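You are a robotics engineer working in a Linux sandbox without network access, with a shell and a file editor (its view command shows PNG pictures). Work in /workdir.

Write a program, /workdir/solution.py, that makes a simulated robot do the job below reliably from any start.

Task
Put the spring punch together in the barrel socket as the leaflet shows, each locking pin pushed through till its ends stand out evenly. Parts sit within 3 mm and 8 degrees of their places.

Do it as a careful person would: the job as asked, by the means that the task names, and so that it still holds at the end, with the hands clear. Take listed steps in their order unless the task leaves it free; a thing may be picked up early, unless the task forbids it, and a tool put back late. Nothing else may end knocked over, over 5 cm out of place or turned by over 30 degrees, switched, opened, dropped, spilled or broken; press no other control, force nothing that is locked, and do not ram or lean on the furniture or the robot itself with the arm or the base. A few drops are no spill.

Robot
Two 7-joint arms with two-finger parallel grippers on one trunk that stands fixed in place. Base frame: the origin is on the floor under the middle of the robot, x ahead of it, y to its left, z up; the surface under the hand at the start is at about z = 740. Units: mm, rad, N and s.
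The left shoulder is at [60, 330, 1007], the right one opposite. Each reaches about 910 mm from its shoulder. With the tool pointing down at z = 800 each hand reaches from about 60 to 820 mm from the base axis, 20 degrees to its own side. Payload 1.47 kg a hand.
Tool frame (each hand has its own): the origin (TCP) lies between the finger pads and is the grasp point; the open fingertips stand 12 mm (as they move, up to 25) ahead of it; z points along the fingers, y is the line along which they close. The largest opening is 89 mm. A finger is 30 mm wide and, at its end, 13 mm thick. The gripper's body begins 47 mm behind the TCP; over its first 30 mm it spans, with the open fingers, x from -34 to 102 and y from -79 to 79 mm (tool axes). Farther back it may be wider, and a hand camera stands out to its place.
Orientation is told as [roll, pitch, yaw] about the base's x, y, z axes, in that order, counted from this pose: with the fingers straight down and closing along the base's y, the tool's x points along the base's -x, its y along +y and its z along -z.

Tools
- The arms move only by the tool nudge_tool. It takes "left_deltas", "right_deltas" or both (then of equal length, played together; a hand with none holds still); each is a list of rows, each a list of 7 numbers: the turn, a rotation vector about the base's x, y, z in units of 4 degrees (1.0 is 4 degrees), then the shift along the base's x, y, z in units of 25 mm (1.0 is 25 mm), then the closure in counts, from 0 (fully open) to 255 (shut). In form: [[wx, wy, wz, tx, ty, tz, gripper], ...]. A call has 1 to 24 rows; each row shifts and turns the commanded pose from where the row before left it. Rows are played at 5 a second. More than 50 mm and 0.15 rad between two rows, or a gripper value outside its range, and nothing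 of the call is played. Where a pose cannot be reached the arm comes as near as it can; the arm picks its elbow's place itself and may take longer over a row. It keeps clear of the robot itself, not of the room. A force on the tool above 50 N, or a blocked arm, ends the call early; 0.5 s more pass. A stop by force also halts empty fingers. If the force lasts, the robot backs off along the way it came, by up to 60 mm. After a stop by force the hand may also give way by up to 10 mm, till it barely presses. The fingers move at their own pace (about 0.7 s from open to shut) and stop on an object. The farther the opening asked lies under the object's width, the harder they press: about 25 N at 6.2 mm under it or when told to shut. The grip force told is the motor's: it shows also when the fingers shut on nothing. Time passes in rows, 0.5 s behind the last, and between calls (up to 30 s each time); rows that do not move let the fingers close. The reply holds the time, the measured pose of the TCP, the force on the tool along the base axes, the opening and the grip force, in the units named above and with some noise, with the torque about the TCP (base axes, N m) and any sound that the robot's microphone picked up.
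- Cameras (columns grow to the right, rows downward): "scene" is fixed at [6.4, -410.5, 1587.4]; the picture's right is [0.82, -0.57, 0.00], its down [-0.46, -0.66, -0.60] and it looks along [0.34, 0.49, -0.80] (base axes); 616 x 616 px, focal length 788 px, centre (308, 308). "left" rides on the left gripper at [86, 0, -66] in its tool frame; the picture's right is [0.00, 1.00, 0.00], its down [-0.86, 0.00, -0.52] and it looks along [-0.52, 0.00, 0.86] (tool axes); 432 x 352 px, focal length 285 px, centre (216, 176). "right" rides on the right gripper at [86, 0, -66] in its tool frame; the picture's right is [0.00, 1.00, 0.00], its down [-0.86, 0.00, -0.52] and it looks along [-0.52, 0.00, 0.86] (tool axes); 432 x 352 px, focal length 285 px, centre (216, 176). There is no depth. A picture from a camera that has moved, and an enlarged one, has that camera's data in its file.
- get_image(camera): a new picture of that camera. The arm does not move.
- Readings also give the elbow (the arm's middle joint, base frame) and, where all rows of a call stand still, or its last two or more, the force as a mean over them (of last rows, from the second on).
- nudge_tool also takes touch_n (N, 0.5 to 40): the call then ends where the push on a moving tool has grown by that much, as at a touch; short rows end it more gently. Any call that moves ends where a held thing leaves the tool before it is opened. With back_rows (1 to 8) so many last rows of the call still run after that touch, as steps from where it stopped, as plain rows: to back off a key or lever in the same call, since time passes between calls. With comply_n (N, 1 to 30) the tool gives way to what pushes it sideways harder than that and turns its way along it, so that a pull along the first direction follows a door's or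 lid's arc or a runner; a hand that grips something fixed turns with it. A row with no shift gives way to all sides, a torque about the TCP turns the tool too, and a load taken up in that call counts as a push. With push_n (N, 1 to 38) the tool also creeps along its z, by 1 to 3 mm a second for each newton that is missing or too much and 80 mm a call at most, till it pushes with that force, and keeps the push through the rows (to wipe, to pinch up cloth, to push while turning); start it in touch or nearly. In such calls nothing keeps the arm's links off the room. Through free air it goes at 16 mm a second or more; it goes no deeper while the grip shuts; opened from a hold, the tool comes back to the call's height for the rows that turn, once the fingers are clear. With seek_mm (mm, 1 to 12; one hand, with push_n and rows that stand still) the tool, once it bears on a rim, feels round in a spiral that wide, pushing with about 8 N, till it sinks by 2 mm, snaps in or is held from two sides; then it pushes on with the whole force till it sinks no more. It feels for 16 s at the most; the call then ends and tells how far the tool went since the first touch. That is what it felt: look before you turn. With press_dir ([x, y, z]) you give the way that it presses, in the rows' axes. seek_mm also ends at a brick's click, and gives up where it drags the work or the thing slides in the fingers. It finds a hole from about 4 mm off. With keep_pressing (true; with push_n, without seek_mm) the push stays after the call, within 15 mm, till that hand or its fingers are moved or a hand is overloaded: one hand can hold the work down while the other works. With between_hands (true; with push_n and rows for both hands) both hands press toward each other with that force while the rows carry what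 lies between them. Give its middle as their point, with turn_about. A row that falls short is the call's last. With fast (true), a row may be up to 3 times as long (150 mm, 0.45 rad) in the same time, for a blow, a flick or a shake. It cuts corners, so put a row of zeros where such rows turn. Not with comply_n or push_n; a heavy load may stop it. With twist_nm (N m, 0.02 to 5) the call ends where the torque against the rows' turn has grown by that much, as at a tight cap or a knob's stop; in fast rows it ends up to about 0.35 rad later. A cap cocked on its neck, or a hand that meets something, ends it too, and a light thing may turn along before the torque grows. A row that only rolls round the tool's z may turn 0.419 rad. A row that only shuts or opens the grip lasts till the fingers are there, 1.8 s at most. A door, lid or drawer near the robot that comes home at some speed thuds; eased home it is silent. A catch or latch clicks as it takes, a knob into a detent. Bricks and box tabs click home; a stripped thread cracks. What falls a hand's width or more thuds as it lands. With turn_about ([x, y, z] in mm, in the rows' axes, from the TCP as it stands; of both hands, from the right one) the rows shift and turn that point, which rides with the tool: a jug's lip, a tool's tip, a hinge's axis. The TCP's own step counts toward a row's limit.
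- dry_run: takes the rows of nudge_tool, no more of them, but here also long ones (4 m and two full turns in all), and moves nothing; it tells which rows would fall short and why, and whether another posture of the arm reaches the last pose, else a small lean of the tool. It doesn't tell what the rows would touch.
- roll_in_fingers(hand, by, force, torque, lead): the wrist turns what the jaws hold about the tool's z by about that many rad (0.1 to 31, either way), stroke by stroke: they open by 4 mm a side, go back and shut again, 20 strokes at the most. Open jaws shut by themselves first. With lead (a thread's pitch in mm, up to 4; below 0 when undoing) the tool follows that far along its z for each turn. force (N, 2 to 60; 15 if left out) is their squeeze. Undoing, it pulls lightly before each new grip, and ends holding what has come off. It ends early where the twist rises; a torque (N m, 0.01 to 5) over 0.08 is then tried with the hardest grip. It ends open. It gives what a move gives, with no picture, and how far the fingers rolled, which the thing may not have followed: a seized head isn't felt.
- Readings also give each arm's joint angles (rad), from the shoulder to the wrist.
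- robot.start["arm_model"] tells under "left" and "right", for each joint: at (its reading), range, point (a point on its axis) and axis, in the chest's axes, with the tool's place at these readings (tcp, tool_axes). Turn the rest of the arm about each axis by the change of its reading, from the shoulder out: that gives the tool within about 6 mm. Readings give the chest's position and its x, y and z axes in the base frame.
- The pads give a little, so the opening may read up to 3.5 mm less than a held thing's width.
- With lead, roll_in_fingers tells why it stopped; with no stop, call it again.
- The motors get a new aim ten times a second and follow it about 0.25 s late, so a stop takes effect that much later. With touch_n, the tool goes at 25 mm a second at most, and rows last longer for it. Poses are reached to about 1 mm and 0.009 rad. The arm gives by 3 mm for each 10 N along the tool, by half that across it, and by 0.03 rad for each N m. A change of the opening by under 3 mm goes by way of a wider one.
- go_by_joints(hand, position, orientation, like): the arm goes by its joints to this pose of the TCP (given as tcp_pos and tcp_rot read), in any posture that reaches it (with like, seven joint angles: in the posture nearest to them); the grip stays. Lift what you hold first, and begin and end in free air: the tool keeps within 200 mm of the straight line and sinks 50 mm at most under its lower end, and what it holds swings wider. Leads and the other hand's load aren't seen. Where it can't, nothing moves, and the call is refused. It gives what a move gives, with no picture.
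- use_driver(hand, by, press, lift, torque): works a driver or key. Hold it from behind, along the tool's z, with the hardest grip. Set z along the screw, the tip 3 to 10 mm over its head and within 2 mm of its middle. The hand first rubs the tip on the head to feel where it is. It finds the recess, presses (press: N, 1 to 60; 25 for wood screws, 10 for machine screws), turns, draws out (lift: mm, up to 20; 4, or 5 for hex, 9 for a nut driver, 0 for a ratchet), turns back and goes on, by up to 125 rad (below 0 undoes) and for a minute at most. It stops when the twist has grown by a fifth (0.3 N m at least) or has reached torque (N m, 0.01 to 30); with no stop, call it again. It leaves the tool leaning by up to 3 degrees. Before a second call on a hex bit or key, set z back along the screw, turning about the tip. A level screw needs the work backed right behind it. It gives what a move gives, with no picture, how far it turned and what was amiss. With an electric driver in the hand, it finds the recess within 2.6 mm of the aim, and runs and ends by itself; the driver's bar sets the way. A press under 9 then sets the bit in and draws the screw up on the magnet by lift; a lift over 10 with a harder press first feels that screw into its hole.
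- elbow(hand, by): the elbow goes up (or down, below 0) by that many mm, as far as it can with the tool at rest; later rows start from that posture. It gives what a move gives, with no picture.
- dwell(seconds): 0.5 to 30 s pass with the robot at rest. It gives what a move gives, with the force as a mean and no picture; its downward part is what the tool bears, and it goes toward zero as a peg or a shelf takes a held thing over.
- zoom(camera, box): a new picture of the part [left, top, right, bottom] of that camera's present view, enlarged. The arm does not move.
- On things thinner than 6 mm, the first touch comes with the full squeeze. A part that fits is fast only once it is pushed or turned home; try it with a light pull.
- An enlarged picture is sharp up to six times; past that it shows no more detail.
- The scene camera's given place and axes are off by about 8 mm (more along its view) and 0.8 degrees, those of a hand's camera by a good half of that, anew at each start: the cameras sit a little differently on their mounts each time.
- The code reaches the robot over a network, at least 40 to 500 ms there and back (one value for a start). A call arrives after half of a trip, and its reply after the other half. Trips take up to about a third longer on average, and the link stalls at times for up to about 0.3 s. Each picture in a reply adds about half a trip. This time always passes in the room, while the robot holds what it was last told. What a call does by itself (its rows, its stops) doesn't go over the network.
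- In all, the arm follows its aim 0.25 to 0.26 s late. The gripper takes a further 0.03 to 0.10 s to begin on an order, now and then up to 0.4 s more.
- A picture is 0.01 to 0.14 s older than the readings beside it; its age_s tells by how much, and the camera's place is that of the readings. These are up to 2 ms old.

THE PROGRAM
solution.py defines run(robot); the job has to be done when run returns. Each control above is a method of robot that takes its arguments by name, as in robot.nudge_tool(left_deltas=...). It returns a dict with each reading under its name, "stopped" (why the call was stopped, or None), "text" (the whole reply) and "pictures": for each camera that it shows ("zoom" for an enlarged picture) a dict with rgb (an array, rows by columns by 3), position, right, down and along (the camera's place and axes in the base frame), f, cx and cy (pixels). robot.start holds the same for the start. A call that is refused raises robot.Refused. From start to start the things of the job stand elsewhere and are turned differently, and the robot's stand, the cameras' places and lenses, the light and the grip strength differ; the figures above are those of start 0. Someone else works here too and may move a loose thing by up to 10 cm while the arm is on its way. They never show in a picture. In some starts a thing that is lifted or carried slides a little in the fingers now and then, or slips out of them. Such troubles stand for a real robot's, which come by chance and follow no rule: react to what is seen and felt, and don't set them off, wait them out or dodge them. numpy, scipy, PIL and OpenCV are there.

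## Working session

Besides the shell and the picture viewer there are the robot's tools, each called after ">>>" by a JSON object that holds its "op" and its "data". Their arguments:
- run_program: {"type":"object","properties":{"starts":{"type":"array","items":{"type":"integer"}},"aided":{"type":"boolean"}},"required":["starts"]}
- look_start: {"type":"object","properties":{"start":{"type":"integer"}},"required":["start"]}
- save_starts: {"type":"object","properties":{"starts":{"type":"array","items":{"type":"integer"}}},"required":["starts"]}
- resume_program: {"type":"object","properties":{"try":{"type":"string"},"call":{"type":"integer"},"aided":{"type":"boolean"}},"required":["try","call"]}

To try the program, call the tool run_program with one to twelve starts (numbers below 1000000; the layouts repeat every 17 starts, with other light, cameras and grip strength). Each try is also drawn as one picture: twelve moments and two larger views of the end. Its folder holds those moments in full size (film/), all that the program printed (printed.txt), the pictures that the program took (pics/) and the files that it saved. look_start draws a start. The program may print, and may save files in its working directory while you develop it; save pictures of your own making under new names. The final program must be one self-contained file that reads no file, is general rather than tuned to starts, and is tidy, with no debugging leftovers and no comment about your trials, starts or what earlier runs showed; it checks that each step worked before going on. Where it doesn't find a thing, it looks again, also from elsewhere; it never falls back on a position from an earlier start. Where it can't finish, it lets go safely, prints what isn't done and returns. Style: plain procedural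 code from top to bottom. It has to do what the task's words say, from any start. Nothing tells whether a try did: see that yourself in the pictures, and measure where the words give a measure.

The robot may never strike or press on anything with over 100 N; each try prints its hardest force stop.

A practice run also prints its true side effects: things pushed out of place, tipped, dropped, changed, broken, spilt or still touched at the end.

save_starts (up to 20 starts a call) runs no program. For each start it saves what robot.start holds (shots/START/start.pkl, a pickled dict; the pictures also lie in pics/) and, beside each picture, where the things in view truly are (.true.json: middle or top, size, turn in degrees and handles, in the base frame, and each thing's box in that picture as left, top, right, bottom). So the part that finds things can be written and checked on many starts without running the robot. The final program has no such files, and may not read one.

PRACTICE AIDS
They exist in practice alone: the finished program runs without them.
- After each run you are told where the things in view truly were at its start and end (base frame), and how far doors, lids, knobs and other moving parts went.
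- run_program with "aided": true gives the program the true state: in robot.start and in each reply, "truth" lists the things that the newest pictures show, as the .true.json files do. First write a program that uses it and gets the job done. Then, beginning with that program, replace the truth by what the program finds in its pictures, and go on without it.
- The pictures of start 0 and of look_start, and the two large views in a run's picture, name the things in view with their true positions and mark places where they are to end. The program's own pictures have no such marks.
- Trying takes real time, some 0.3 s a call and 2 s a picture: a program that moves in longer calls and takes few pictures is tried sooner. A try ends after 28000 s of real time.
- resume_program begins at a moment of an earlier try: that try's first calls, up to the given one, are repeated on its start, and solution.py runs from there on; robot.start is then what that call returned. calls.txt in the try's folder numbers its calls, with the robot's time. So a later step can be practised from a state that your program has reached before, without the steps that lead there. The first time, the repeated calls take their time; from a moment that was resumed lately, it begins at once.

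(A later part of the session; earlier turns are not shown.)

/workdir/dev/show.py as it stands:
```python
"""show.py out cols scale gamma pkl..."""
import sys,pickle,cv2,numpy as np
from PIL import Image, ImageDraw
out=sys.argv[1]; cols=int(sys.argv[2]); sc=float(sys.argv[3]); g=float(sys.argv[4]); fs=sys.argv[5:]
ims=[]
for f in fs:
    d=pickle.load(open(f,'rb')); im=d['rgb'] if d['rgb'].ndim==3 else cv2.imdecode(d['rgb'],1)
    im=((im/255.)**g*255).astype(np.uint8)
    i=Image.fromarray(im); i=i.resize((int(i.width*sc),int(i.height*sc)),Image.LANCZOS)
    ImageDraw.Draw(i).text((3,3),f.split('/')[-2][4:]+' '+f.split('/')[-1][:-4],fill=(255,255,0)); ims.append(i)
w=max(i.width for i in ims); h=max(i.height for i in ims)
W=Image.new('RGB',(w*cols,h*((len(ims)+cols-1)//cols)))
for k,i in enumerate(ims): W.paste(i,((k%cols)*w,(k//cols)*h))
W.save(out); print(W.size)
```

```bash
cd /workdir && grep -E "STOP|SETBACK|survey|NOTE" runs/018_start*/printed.txt | grep -v "'barrel', .*'return spring'.*'plunger'.*collar" | cut -c9-230; grep -B6 -A1 "STOP" runs/018_start110/printed.txt | cut -c1-200; python3 - <<'E'
import pickle,glob
import numpy as np
for f in sorted(glob.glob('/workdir/runs/018_start*/v*_pinreleased.pkl')):
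    d=pickle.load(open(f,'rb')); print(f[-35:], d['opening'],end='; ')
E
python3 dev/show.py /tmp/a.png 4 1 0.8 runs/018_start{109,115,118}/v*_pin{before,released}.pkl
```

```text
_start106/printed.txt:SETBACK the pin is not where it was call 340
_start106/printed.txt:survey: [('pin', [257.0, -383.0, 743.0])] ['robot', 'stand', 'leaflet', 'rest', 'socket']
_start108/printed.txt:   STOP 240 stopped in row 7 (left hand): the held thing left the tool; the commanded pose is now the measured one
_start108/printed.txt:   NOTE 240 heard: thud, thud
_start108/printed.txt:SETBACK stopped in row 7 (left hand): the held thing left the tool; the commanded pose is now the measured one call 240
_start108/printed.txt:survey: [('plunger', [206.0, -122.0, 749.0]), ('pin', [392.0, 80.0, 743.0]), ('outer spring', [429.0, 160.0, 759.0]), ('collar', [218.0, -57.0, 744.0]), ('pin', [396.0, -78.0, 743.0])] ['robot', 'stan
_start108/printed.txt:   STOP 331 stopped in row 8 (left hand): the held thing left the tool; the commanded pose is now the measured one
_start108/printed.txt:SETBACK stopped in row 8 (left hand): the held thing left the tool; the commanded pose is now the measured one call 331
_start108/printed.txt:survey: [('plunger', [513.0, 203.0, 749.0]), ('pin', [392.0, 80.0, 743.0]), ('outer spring', [429.0, 160.0, 759.0]), ('collar', [218.0, -57.0, 744.0]), ('pin', [396.0, -78.0, 743.0])] ['robot', 'stand
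_start108/printed.txt:SETBACK not fitted call 423
_start108/printed.txt:   STOP 441 stopped in row 10 (right hand): the held thing left the tool; the commanded pose is now the measured one
_start108/printed.txt:   NOTE 441 heard: thud
_start108/printed.txt:SETBACK stopped in row 10 (right hand): the held thing left the tool; the commanded pose is now the measured one call 441
_start108/printed.txt:survey: [('plunger', [390.0, -78.0, 749.0]), ('pin', [393.0, 78.0, 743.0]), ('outer spring', [429.0, 160.0, 759.0]), ('collar', [218.0, -57.0, 744.0]), ('pin', [416.0, -97.0, 743.0])] ['robot', 'stand
_start110/printed.txt:SETBACK the pin is not where it was call 214
_start110/printed.txt:   NOTE 215 heard: thud
_start110/printed.txt:survey: [('pin', [181.0, 107.0, 20.0]), ('outer spring', [374.0, -181.0, 759.0]), ('collar', [320.0, -189.0, 744.0]), ('pin', [233.0, -101.0, 743.0])] ['robot', 'stand', 'leaflet', 'rest', 'socket']
_start110/printed.txt:SETBACK no way to take the pin call 396
_start110/printed.txt:survey: [('pin', [164.0, 126.0, 3.0])] ['robot', 'stand', 'leaflet', 'rest', 'socket']
_start110/printed.txt:SETBACK no way to take the pin call 444
_start110/printed.txt:survey: [('pin', [164.0, 126.0, 3.0])] ['robot', 'stand', 'leaflet', 'rest', 'socket']
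_start110/printed.txt:SETBACK no way to take the pin call 492
_start110/printed.txt:survey: [('pin', [164.0, 126.0, 3.0])] ['robot', 'stand', 'leaflet', 'rest', 'socket']
_start110/printed.txt:SETBACK no way to take the pin call 540
_start110/printed.txt:survey: [('pin', [164.0, 126.0, 3.0])] ['robot', 'stand', 'leaflet', 'rest', 'socket']
_start111/printed.txt:SETBACK the pin does not stand out evenly call 321
_start111/printed.txt:SETBACK the collar is not where it was call 365
_start111/printed.txt:survey: [('pin', [411.0, -304.0, 743.0]), ('collar', [251.0, 56.0, 744.0])] ['robot', 'leaflet', 'stand', 'rest', 'socket']
_start112/printed.txt:   STOP 110 stopped in row 3 (right hand): the held thing left the tool; the commanded pose is now the measured one
_start112/printed.txt:SETBACK stopped in row 3 (right hand): the held thing left the tool; the commanded pose is now the measured one call 110
_start112/printed.txt:   STOP 368 stopped in row 15 (right hand): the held thing left the tool; the commanded pose is now the measured one
_start112/printed.txt:   NOTE 368 heard: thud
_start112/printed.txt:SETBACK stopped in row 15 (right hand): the held thing left the tool; the commanded pose is now the measured one call 368
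_start112/printed.txt:survey: [('pin', [259.0, 49.0, 743.0]), ('outer spring', [322.0, -13.0, 752.0]), ('collar', [415.0, -175.0, 744.0])] ['robot', 'stand', 'leaflet', 'rest', 'socket']
_start112/printed.txt:SETBACK no way to take the outer spring call 418
_start112/printed.txt:survey: [('pin', [259.0, 49.0, 743.0]), ('outer spring', [322.0, -13.0, 752.0]), ('collar', [415.0, -175.0, 744.0])] ['robot', 'stand', 'leaflet', 'rest', 'socket']
_start112/printed.txt:SETBACK no way to take the outer spring call 466
_start112/printed.txt:survey: [('pin', [259.0, 49.0, 743.0]), ('outer spring', [322.0, -13.0, 752.0]), ('collar', [415.0, -175.0, 744.0])] ['robot', 'stand', 'leaflet', 'rest', 'socket']
_start112/printed.txt:SETBACK no way to take the outer spring call 514
_start112/printed.txt:survey: [('pin', [259.0, 49.0, 743.0]), ('outer spring', [322.0, -13.0, 752.0]), ('collar', [415.0, -175.0, 744.0])] ['robot', 'stand', 'leaflet', 'rest', 'socket']
_start115/printed.txt:SETBACK the outer spring is not where it was call 288
_start115/printed.txt:survey: [('outer spring', [424.0, -62.0, 759.0]), ('collar', [369.0, 85.0, 744.0]), ('pin', [301.0, -232.0, 743.0])] ['robot', 'stand', 'leaflet', 'rest', 'socket']
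_start117/printed.txt:SETBACK the outer spring is not where it was call 306
_start117/printed.txt:survey: [('outer spring', [509.0, -194.0, 759.0]), ('collar', [462.0, -1.0, 744.0]), ('pin', [423.0, -129.0, 743.0])] ['robot', 'stand', 'leaflet', 'rest', 'socket']
_start117/printed.txt:SETBACK the pin does not stand out evenly call 531
s/018_start106/v083_pinreleased.pkl 12.7; s/018_start106/v147_pinreleased.pkl 12.7; s/018_start108/v204_pinreleased.pkl 12.8; s/018_start108/v228_pinreleased.pkl 12.9; s/018_start109/v088_pinreleased.pkl 12.7; s/018_start109/v112_pinreleased.pkl 12.6; s/018_start110/v118_pinreleased.pkl 13.1; s/018_start111/v083_pinreleased.pkl 12.6; s/018_start111/v148_pinreleased.pkl 12.7; s/018_start112/v122_pinreleased.pkl 12.9; s/018_start114/v088_pinreleased.pkl 12.8; s/018_start114/v112_pinreleased.pkl 12.7; s/018_start115/v085_pinreleased.pkl 13.1; s/018_start115/v143_pinreleased.pkl 12.8; s/018_start116/v087_pinreleased.pkl 12.7; s/018_start116/v111_pinreleased.pkl 12.8; s/018_start117/v088_pinreleased.pkl 13.1; s/018_start117/v149_pinreleased.pkl 12.9; s/018_start118/v083_pinreleased.pkl 12.8; s/018_start118/v107_pinreleased.pkl 12.6; (1728, 1056)
```

View /tmp/a.png

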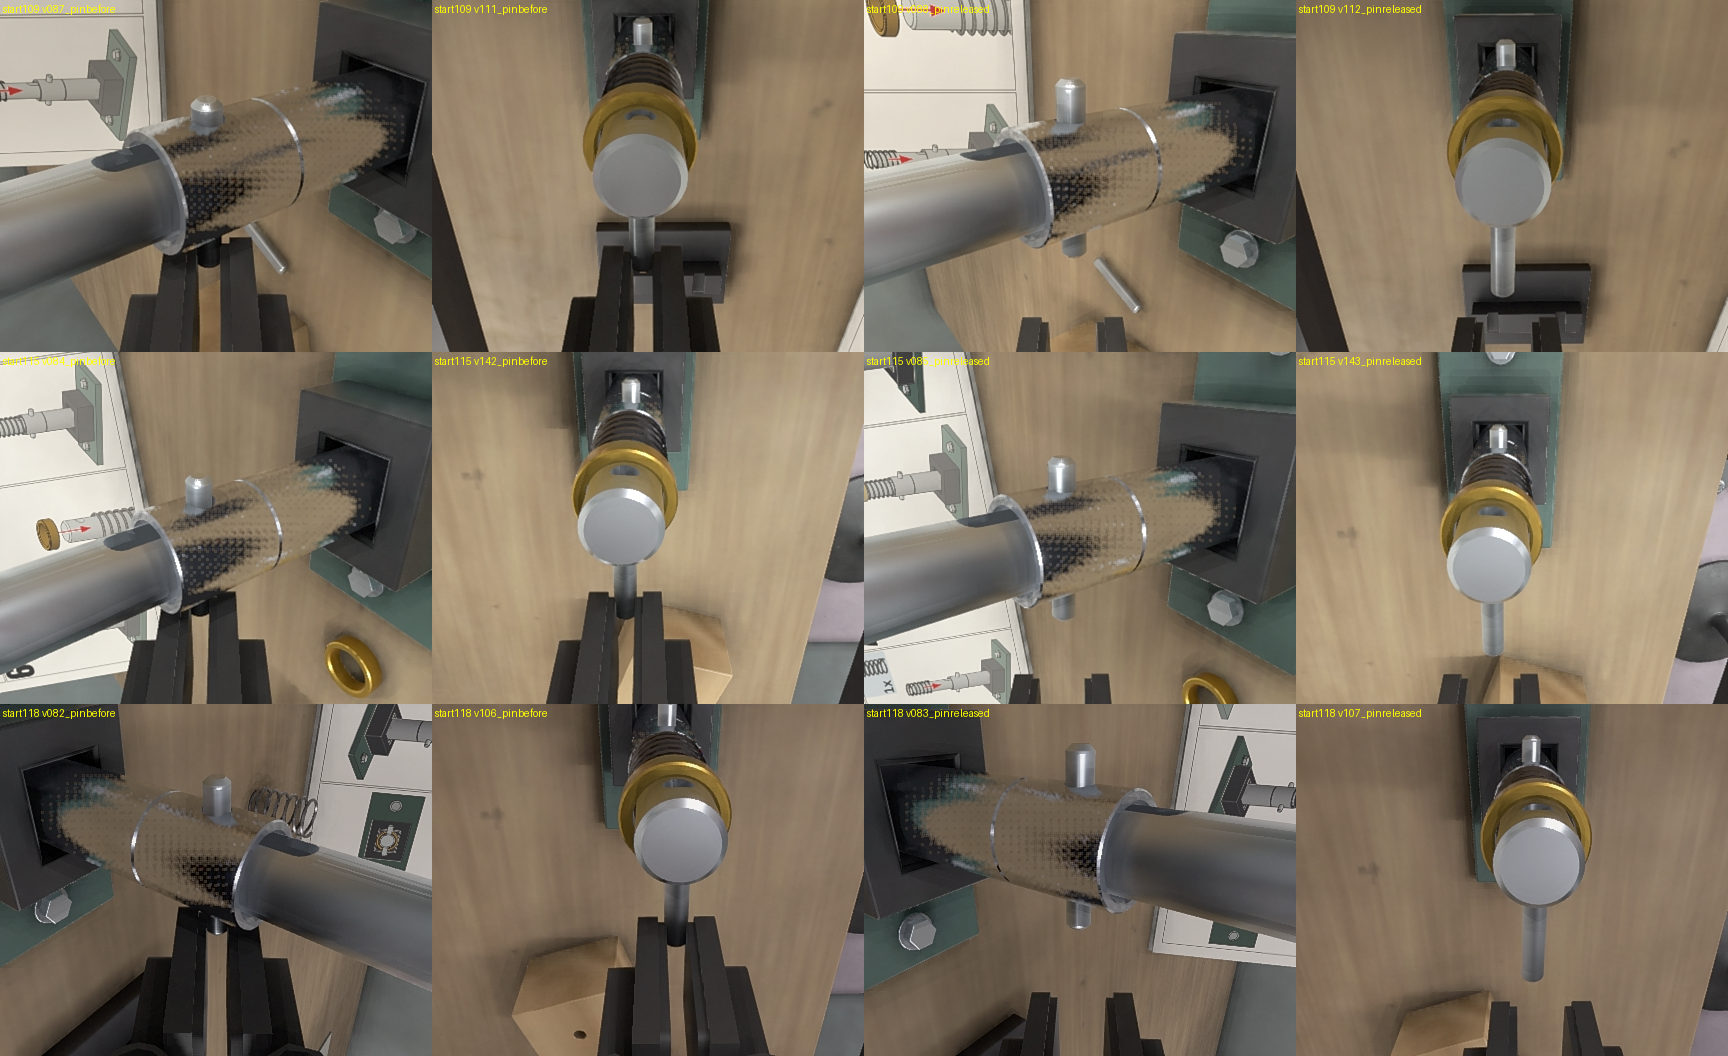

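```bash
cd /workdir && sed -n '/== plunger/,/== outer/p' runs/018_start108/printed.txt | cut -c1-190 | head -50; head -14 runs/018_start112/printed.txt | cut -c1-190; ls runs/018_start108 | grep -v -E "tile|survey|cal" | tr '\n' ' '; ls runs/018_start110 | grep -v -E "tile|survey|cal" | tr '\n' ' '
```

```text
== plunger t 293.1 call 218
  azimuth plunger -99
  hold plunger False believed [ 0.1  0.  70.1] [ -0.1   0.  -57.3] true [ 0.1  0.6 70.1] tilt 0 yaw 6 w 18.1 call 237
  hold plunger lifted believed [ 0.1  0.  70.1] [ -0.1   0.  -57.3] true [-0.1 -0.6 91.3] tilt 0 yaw 7 w 18.1 call 239
   SLID [-0.1 -0.6 21.2]
   STOP 240 stopped in row 7 (left hand): the held thing left the tool; the commanded pose is now the measured one
   NOTE 240 heard: thud, thud
SETBACK stopped in row 7 (left hand): the held thing left the tool; the commanded pose is now the measured one call 240
survey: [('plunger', [206.0, -122.0, 749.0]), ('pin', [392.0, 80.0, 743.0]), ('outer spring', [429.0, 160.0, 759.0]), ('collar', [218.0, -57.0, 744.0]), ('pin', [396.0, -78.0, 743.0])] ['rob
== plunger t 371.5 call 290
  hold plunger False believed [-18.2   0.   16.5] [57.3  0.   0. ] true [-19.    0.9  16.5] tilt 90 yaw 270 w 18.0 call 303
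  hold plunger lifted believed [-18.2   0.   16.5] [57.3  0.   0. ] true [-19.1   0.2  16.7] tilt 94 yaw 263 w 18.0 call 305
  hold plunger True believed [-18.2   0.   16.5] [57.3  0.   0. ] true [-18.2   1.1  17. ] tilt 98 yaw 257 w 18.0 call 312
  hold plunger False believed [11.8  0.  40.7] [-39.8   0.  -41.2] true [11.8  0.1 40.7] tilt 90 yaw 90 w 18.0 call 330
   STOP 331 stopped in row 8 (left hand): the held thing left the tool; the commanded pose is now the measured one
SETBACK stopped in row 8 (left hand): the held thing left the tool; the commanded pose is now the measured one call 331
survey: [('plunger', [513.0, 203.0, 749.0]), ('pin', [392.0, 80.0, 743.0]), ('outer spring', [429.0, 160.0, 759.0]), ('collar', [218.0, -57.0, 744.0]), ('pin', [396.0, -78.0, 743.0])] ['robo
== plunger t 482.6 call 384
  hold plunger False believed [11.1  0.  41.1] [-39.9   0.  -41.1] true [11.1  0.9 41.1] tilt 90 yaw 89 w 18.2 call 398
  hold plunger lifted believed [11.1  0.  41.1] [-39.9   0.  -41.1] true [ 0.2 -0.6 47.6] tilt 120 yaw 53 w 18.2 call 400
   SLID [-11.   -0.6   6.5]
  hold plunger True believed [ 0.2 -0.  47.6] [-39.9   0.  -41.1] true [-2.1 -0.3 45.8] tilt 147 yaw 38 w 18.2 call 402
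   SLID [-2.2 -0.3 -1.8]
seated at [317.5  -9.7 827.2] [0.3, 0.9, 6.4]
  fitted plunger None call 423
SETBACK not fitted call 423
== 0 t 533.4 call 423
  hold pin False believed [28.4  0.  22. ] [57.3  0.   0. ] true [28.4  1.4 22. ] tilt 57 yaw 180 w 6.1 call 438
  hold pin lifted believed [28.4  0.  22. ] [57.3  0.   0. ] true [29.1 -0.4 21.6] tilt 57 yaw 180 w 6.1 call 440
   STOP 441 stopped in row 10 (right hand): the held thing left the tool; the commanded pose is now the measured one
   NOTE 441 heard: thud
SETBACK stopped in row 10 (right hand): the held thing left the tool; the commanded pose is now the measured one call 441
survey: [('plunger', [390.0, -78.0, 749.0]), ('pin', [393.0, 78.0, 743.0]), ('outer spring', [429.0, 160.0, 759.0]), ('collar', [218.0, -57.0, 744.0]), ('pin', [416.0, -97.0, 743.0])] ['robo
== 0 t 608.6 call 491
  hold pin False believed [27.4  0.  22. ] [57.3  0.   0.1] true [27.4 -0.1 22. ] tilt 55 yaw 180 w 6.0 call 503
  hold pin lifted believed [27.4  0.  22. ] [57.3  0.   0.1] true [27.9 -0.  21.3] tilt 55 yaw 180 w 6.0 call 505
  hold pin True believed [27.4  0.  22. ] [57.3  0.   0.1] true [27.7  0.8 21.5] tilt 1 yaw 180 w 6.0 call 507
pin at False [317.4 -13.6 822.1] [0.2, 0.5, -0.8]
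  pin before (np.float64(-3.3999995966646828), 90) call 523
  pin released (np.float64(-3.399999596663869), 90) call 526
  pin (array([ 0.7, -0.4,  0. ]), 90) call 539
== outer spring t 674.7 call 539
survey: [('barrel', [385.0, -91.0, 782.0]), ('return spring', [377.0, 70.0, 768.0]), ('plunger', [377.0, 12.0, 816.0]), ('pin', [259.0, 49.0, 743.0]), ('outer spring', [245.0, 110.0, 759.0])
== room t 114.1 call 88
== barrel t 114.1 call 88
  azimuth barrel 10
  hold barrel False believed [-0.8  0.  44.1] [  0.3   0.  -57.3] true [-1.1  0.6 43.1] tilt 0 yaw 175 w 24.6 call 107
  hold barrel lifted believed [-0.8  0.  44.1] [  0.3   0.  -57.3] true [-3.9  6.4 66.5] tilt 8 yaw 168 w 0.0 call 109
   SLID [-3.1  6.4 22.4]
   STOP 110 stopped in row 3 (right hand): the held thing left the tool; the commanded pose is now the measured one
SETBACK stopped in row 3 (right hand): the held thing left the tool; the commanded pose is now the measured one call 110
survey: [('barrel', [385.0, -91.0, 782.0]), ('return spring', [377.0, 70.0, 768.0]), ('plunger', [377.0, 12.0, 816.0]), ('pin', [259.0, 49.0, 743.0]), ('outer spring', [245.0, 110.0, 759.0])
== barrel t 192.2 call 163
  azimuth barrel 3
  hold barrel False believed [ 0.9  0.  42.5] [  0.1   0.  -57.3] true [ 0.9  0.4 41.5] tilt 0 yaw 198 w 24.8 call 181
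  hold barrel lifted believed [ 0.9  0.  42.5] [  0.1   0.  -57.3] true [-0.   0.  41.8] tilt 0 yaw 198 w 24.8 call 183
film film.png pics printed.txt solution.py v047_sight_barrel.pkl v048_azimuth_barrel.pkl v049_azimuth_barrel.pkl v050_sight_barrel.pkl v051_gripped_barrel.pkl v052_hold_barrel.pkl v053_hold_barrel.pkl v054_sight_pin.pkl v055_sight_pin.pkl v056_gripped_pin.pkl v057_hold_pin.pkl v058_hold_pin.pkl v059_sight_barrel.pkl v060_sight_barrel.pkl v061_gripped_barrel.pkl v062_hold_barrel.pkl v063_hold_barrel.pkl v064_mouth_barrel.pkl v065_fitted_barrel.pkl v066_bore_barrel.pkl v067_sight_returnspring.pkl v068_sight_returnspring.pkl v069_gripped_returnspring.pkl v070_hold_returnspring.pkl v071_hold_returnspring.pkl v072_mouth_returnspring.pkl v073_fitted_returnspring.pkl v074_bore_returnspring.pkl v075_sight_plunger.pkl v076_azimuth_plunger.pkl v077_azimuth_plunger.pkl v078_sight_plunger.pkl v079_gripped_plunger.pkl v080_hold_plunger.pkl v113_sight_plunger.pkl v114_sight_plunger.pkl v115_gripped_plunger.pkl v116_hold_plunger.pkl v117_hold_plunger.pkl v118_sight_plunger.pkl v119_sight_plunger.pkl v120_gripped_plunger.pkl v121_after.pkl v154_sight_plunger.pkl v155_sight_plunger.pkl v156_gripped_plunger.pkl v157_hold_plunger.pkl v158_hold_plunger.pkl v159_mouth_plunger.pkl v160_fitted_plunger.pkl v161_sight_pin.pkl v162_sight_pin.pkl v163_gripped_pin.pkl v164_hold_pin.pkl v197_sight_pin.pkl v198_sight_pin.pkl v199_gripped_pin.pkl v200_hold_pin.pkl v201_hold_pin.pkl v202_hole0.pkl v203_pinbefore.pkl v204_pinreleased.pkl v205_even0.pkl v206_even0.pkl v207_sight_outerspring.pkl v208_sight_outerspring.pkl v209_gripped_outerspring.pkl v210_hold_outerspring.pkl v211_hold_outerspring.pkl v212_mouth_outerspring.pkl v213_fitted_outerspring.pkl v214_sight_collar.pkl v215_sight_collar.pkl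 v216_gripped_collar.pkl v217_hold_collar.pkl v218_hold_collar.pkl v219_mouth_collar.pkl v220_fitted_collar.pkl v221_sight_pin.pkl v222_sight_pin.pkl v223_gripped_pin.pkl v224_hold_pin.pkl v225_hold_pin.pkl v226_hole1.pkl v227_pinbefore.pkl v228_pinreleased.pkl v229_even1.pkl v230_even1.pkl film film.png pics printed.txt solution.py v047_sight_barrel.pkl v048_azimuth_barrel.pkl v049_azimuth_barrel.pkl v050_sight_barrel.pkl v051_gripped_barrel.pkl v052_hold_barrel.pkl v053_hold_barrel.pkl v054_mouth_barrel.pkl v055_fitted_barrel.pkl v056_bore_barrel.pkl v057_sight_returnspring.pkl v058_sight_returnspring.pkl v059_gripped_returnspring.pkl v060_hold_returnspring.pkl v061_hold_returnspring.pkl v062_mouth_returnspring.pkl v063_fitted_returnspring.pkl v064_bore_returnspring.pkl v065_sight_plunger.pkl v066_azimuth_plunger.pkl v067_azimuth_plunger.pkl v068_sight_plunger.pkl v069_gripped_plunger.pkl v070_hold_plunger.pkl v071_hold_plunger.pkl v072_mouth_plunger.pkl v073_fitted_plunger.pkl v074_azimuth_plunger.pkl v075_azimuth_plunger.pkl v076_sight_pin.pkl v077_sight_pin.pkl v078_after.pkl v111_sight_pin.pkl v112_sight_pin.pkl v113_gripped_pin.pkl v114_hold_pin.pkl v115_hold_pin.pkl v116_hole0.pkl v117_pinbefore.pkl v118_pinreleased.pkl v119_even0.pkl v120_even0.pkl v121_even0.pkl v122_even0.pkl v123_sight_outerspring.pkl v124_sight_outerspring.pkl v125_gripped_outerspring.pkl v126_hold_outerspring.pkl v127_hold_outerspring.pkl v128_mouth_outerspring.pkl v129_fitted_outerspring.pkl v130_sight_collar.pkl v131_sight_collar.pkl v132_gripped_collar.pkl v133_hold_collar.pkl v134_hold_collar.pkl v135_mouth_collar.pkl v136_fitted_collar.pkl 
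```

```bash
cd /workdir && python3 dev/show.py /tmp/a.png 5 0.8 0.8 runs/018_start108/v{079,080,113,114,115,116,117,119,120,121,155,156,157,158,159,160}_*.pkl runs/018_start110/v07[678]_*.pkl runs/018_start112/v05[123]_*.pkl; python3 - <<'E'
import pickle,glob
for n in ('076','077','078'):
    d=pickle.load(open(glob.glob(f'/workdir/runs/018_start110/v{n}_*.pkl')[0],'rb')); print(d['tcp'].round(0),d['call'],[(t['centre'],t['yaw']) for t in d['truth'] if 'locking' in t['name']])
E
sed -n 205,217p runs/018_start110/calls.txt
```

```text
(1725, 1405)
[269.  47. 828.] 212 [([279.0, 74.0, 743.0], -112.0), ([233.0, -101.0, 743.0], -30.0)]
[267.  48. 782.] 214 [([179.0, 93.0, 583.0], -13.0), ([233.0, -101.0, 743.0], -30.0)]
[267.  47. 782.] 216 [([181.0, 107.0, 20.0], -55.0), ([233.0, -101.0, 743.0], -30.0)]
205 258.9 s nudge_tool
206 259.0 s zoom
207 260.6 s nudge_tool
208 265.1 s go_by_joints
209 266.5 s nudge_tool
210 270.5 s go_by_joints
211 272.3 s nudge_tool
212 272.5 s zoom
213 273.8 s nudge_tool
214 273.9 s zoom
215 275.3 s nudge_tool
216 275.4 s get_image
217 277.3 s nudge_tool
```

View /tmp/a.png

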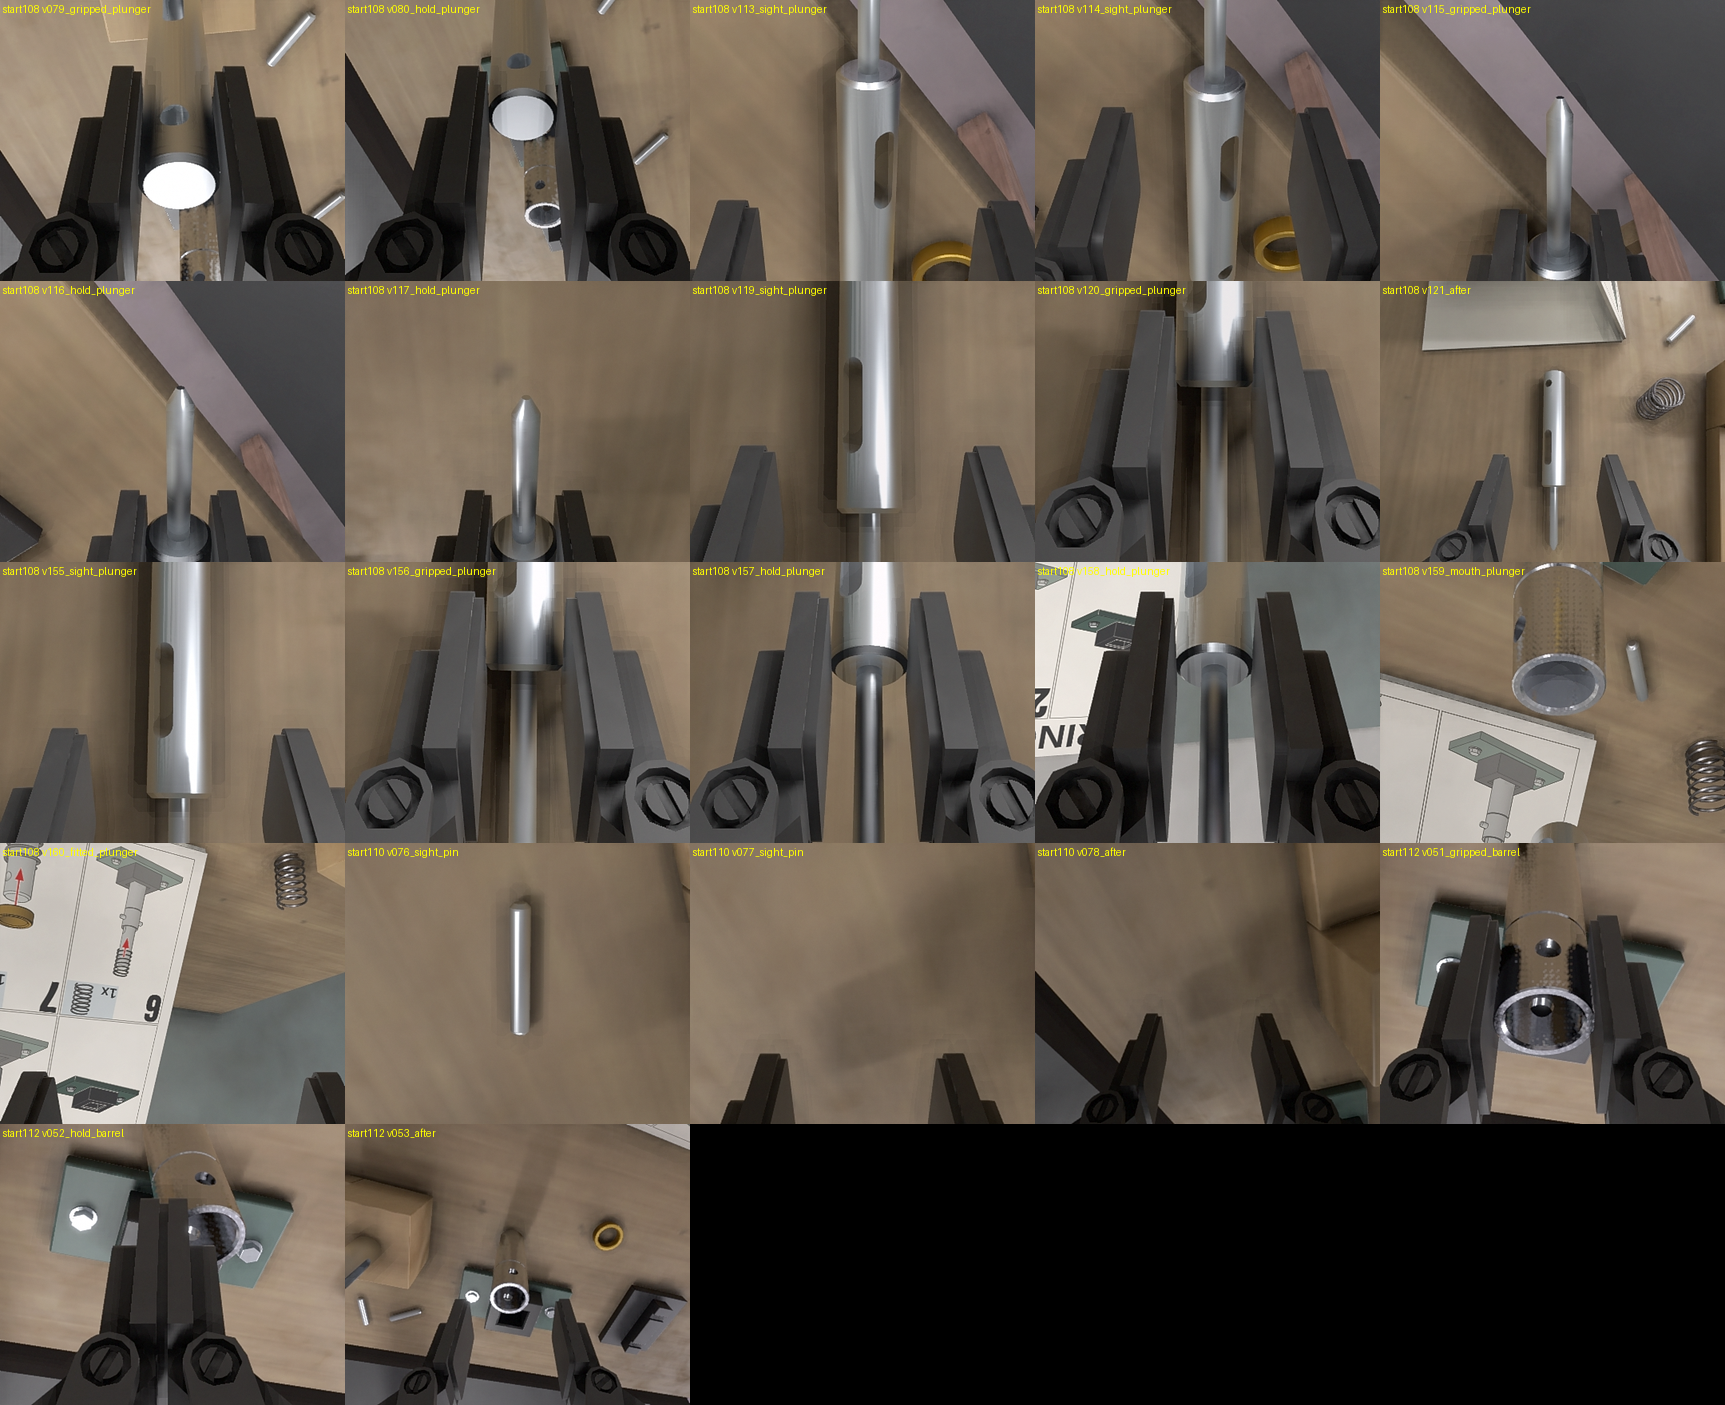

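```bash
cd /workdir
cat > dev/rec.py <<'E'
"""offline access to recorded views"""
import pickle,glob,cv2,numpy as np,subprocess,os,sys
from types import SimpleNamespace as Record
np.set_printoptions(precision=2,suppress=True,linewidth=200)
def load(f):
    d=pickle.load(open(f,'rb')); d['rgb']=cv2.imdecode(d['rgb'],1); d['file']=f
    return Record(**d)
def views(run,*tags):
    return [load(f) for f in sorted(sum((glob.glob(f'{run}/v???_{t}.pkl') for t in tags),[]))]
RUNS=sorted(glob.glob('/workdir/runs/017_start*')+glob.glob('/workdir/runs/018_start*'))
E
cat > /tmp/t1.py <<'E'
import sys; sys.path.insert(0,'/workdir/dev')
from rec import *
for run in RUNS:
    out=[]
    for hand in ('left','right'):
        W=[]
        for v in views(run,'survey','sight_*','hold_*'):
            if v.hand!=hand: continue
            L=np.log(cv2.GaussianBlur(v.rgb,(0,0),1)[::4,::4].reshape(-1,3)+6.)
            T=np.stack([L.mean(1),L[:,2]-L[:,0],L[:,1]-(L[:,0]+L[:,2])/2],1)
            ok=(T[:,1]<-0.2)&(T[:,0]>3.9)
            W.append([*np.median(T[ok],0),ok.mean()])
        W=np.array(W); out.append(f"{hand[0]} light {W[:,0].min():.2f}..{W[:,0].max():.2f} blue {W[:,1].min():.2f}..{W[:,1].max():.2f} green {W[:,2].min():.2f}..{W[:,2].max():.2f} share {W[:,3].min():.2f}")
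    print(run[-9:],' | '.join(out))
E
OMP_NUM_THREADS=1 timeout 500 python3 /tmp/t1.py
```

```text
17_start0 l light 4.32..4.65 blue -0.33..-0.25 green 0.05..0.07 share 0.42 | r light 4.46..4.70 blue -0.41..-0.37 green 0.02..0.03 share 0.47
17_start1 l light 4.48..4.82 blue -0.42..-0.32 green 0.03..0.05 share 0.42 | r light 4.49..4.88 blue -0.36..-0.29 green 0.05..0.06 share 0.31
17_start2 l light 4.36..4.72 blue -0.57..-0.41 green 0.04..0.07 share 0.39 | r light 4.36..4.78 blue -0.42..-0.34 green 0.04..0.05 share 0.19
17_start3 l light 4.23..4.58 blue -0.44..-0.33 green 0.05..0.06 share 0.45 | r light 4.32..4.77 blue -0.42..-0.37 green 0.04..0.05 share 0.41
17_start5 l light 4.49..4.80 blue -0.55..-0.42 green 0.00..0.03 share 0.43 | r light 4.54..4.86 blue -0.44..-0.38 green 0.01..0.03 share 0.43
17_start6 l light 4.55..4.90 blue -0.50..-0.42 green 0.00..0.02 share 0.40 | r light 4.43..4.51 blue -0.28..-0.27 green 0.02..0.03 share 0.38
_start106 l light 4.31..4.71 blue -0.59..-0.45 green 0.04..0.07 share 0.28 | r light 4.21..4.49 blue -0.47..-0.42 green 0.04..0.05 share 0.31
_start108 l light 4.43..4.84 blue -0.50..-0.34 green 0.02..0.05 share 0.04 | r light 4.38..4.73 blue -0.43..-0.37 green 0.03..0.05 share 0.30
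_start109 l light 4.41..4.74 blue -0.59..-0.49 green 0.05..0.07 share 0.43 | r light 4.35..4.78 blue -0.48..-0.43 green 0.05..0.05 share 0.26
_start110 l light 4.32..4.61 blue -0.50..-0.37 green 0.02..0.03 share 0.45 | r light 4.30..4.63 blue -0.43..-0.38 green 0.02..0.03 share 0.41
_start111 l light 4.29..4.61 blue -0.52..-0.38 green 0.05..0.07 share 0.35 | r light 4.27..4.68 blue -0.37..-0.28 green 0.03..0.04 share 0.27
_start112 l light 4.40..4.65 blue -0.50..-0.40 green 0.03..0.04 share 0.38 | r light 4.40..4.94 blue -0.41..-0.33 green 0.01..0.02 share 0.35
_start113 l light 4.19..4.39 blue -0.41..-0.38 green 0.04..0.04 share 0.35 | r light 4.31..4.44 blue -0.51..-0.49 green 0.03..0.03 share 0.44
_start114 l light 4.24..4.64 blue -0.46..-0.31 green 0.03..0.05 share 0.29 | r light 4.35..4.67 blue -0.36..-0.29 green 0.02..0.03 share 0.39
_start115 l light 4.49..4.94 blue -0.49..-0.35 green 0.04..0.07 share 0.36 | r light 4.71..4.91 blue -0.46..-0.44 green 0.05..0.06 share 0.49
_start116 l light 4.40..4.72 blue -0.47..-0.33 green 0.03..0.05 share 0.25 | r light 4.27..4.57 blue -0.43..-0.40 green 0.03..0.05 share 0.26
_start117 l light 4.39..4.65 blue -0.48..-0.37 green 0.01..0.03 share 0.40 | r light 4.41..4.66 blue -0.35..-0.29 green 0.03..0.04 share 0.37
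_start118 l light 4.34..4.74 blue -0.45..-0.34 green 0.01..0.02 share 0.37 | r light 4.33..4.70 blue -0.41..-0.35 green 0.01..0.02 share 0.46
```

```bash
cd /workdir && cat > /tmp/t2.py <<'E'
import sys; sys.path.insert(0,'/workdir/dev')
from rec import *
from PIL import Image
def tones(rgb):
    r,g,b=np.moveaxis(np.log(rgb.astype(np.float32)+10),2,0)
    T=np.dstack([(r+g+b)/3,b-r,g-(r+b)/2])
    S=cv2.blur(T,(5,5))[::4,::4].reshape(-1,3)
    S=S[S[:,0]>3.9]
    w=np.median(S[S[:,1]<np.percentile(S[:,1],35)],0)
    for _ in range(3): w=np.median(S[np.abs(S[:,1]-w[1])<0.08],0)
    return T-w
rows=[]
for f in sys.argv[1:]:
    v=load(glob.glob(f)[0]); T=tones(v.rgb)
    cm=lambda a,s: cv2.applyColorMap(np.clip(128+a/s*128,0,255).astype(np.uint8),cv2.COLORMAP_JET)[...,::-1]
    rows.append(np.hstack([v.rgb,cm(T[...,0],1.2),cm(T[...,1],0.8),cm(T[...,2],0.2)]))
Image.fromarray(np.vstack(rows)).save('/tmp/a.png')
E
python3 /tmp/t2.py runs/017_start0/v013_* runs/017_start6/v029_* runs/018_start116/v005_* runs/018_start108/v109_* runs/018_start112/v174_*
```

```text
(no output)
```

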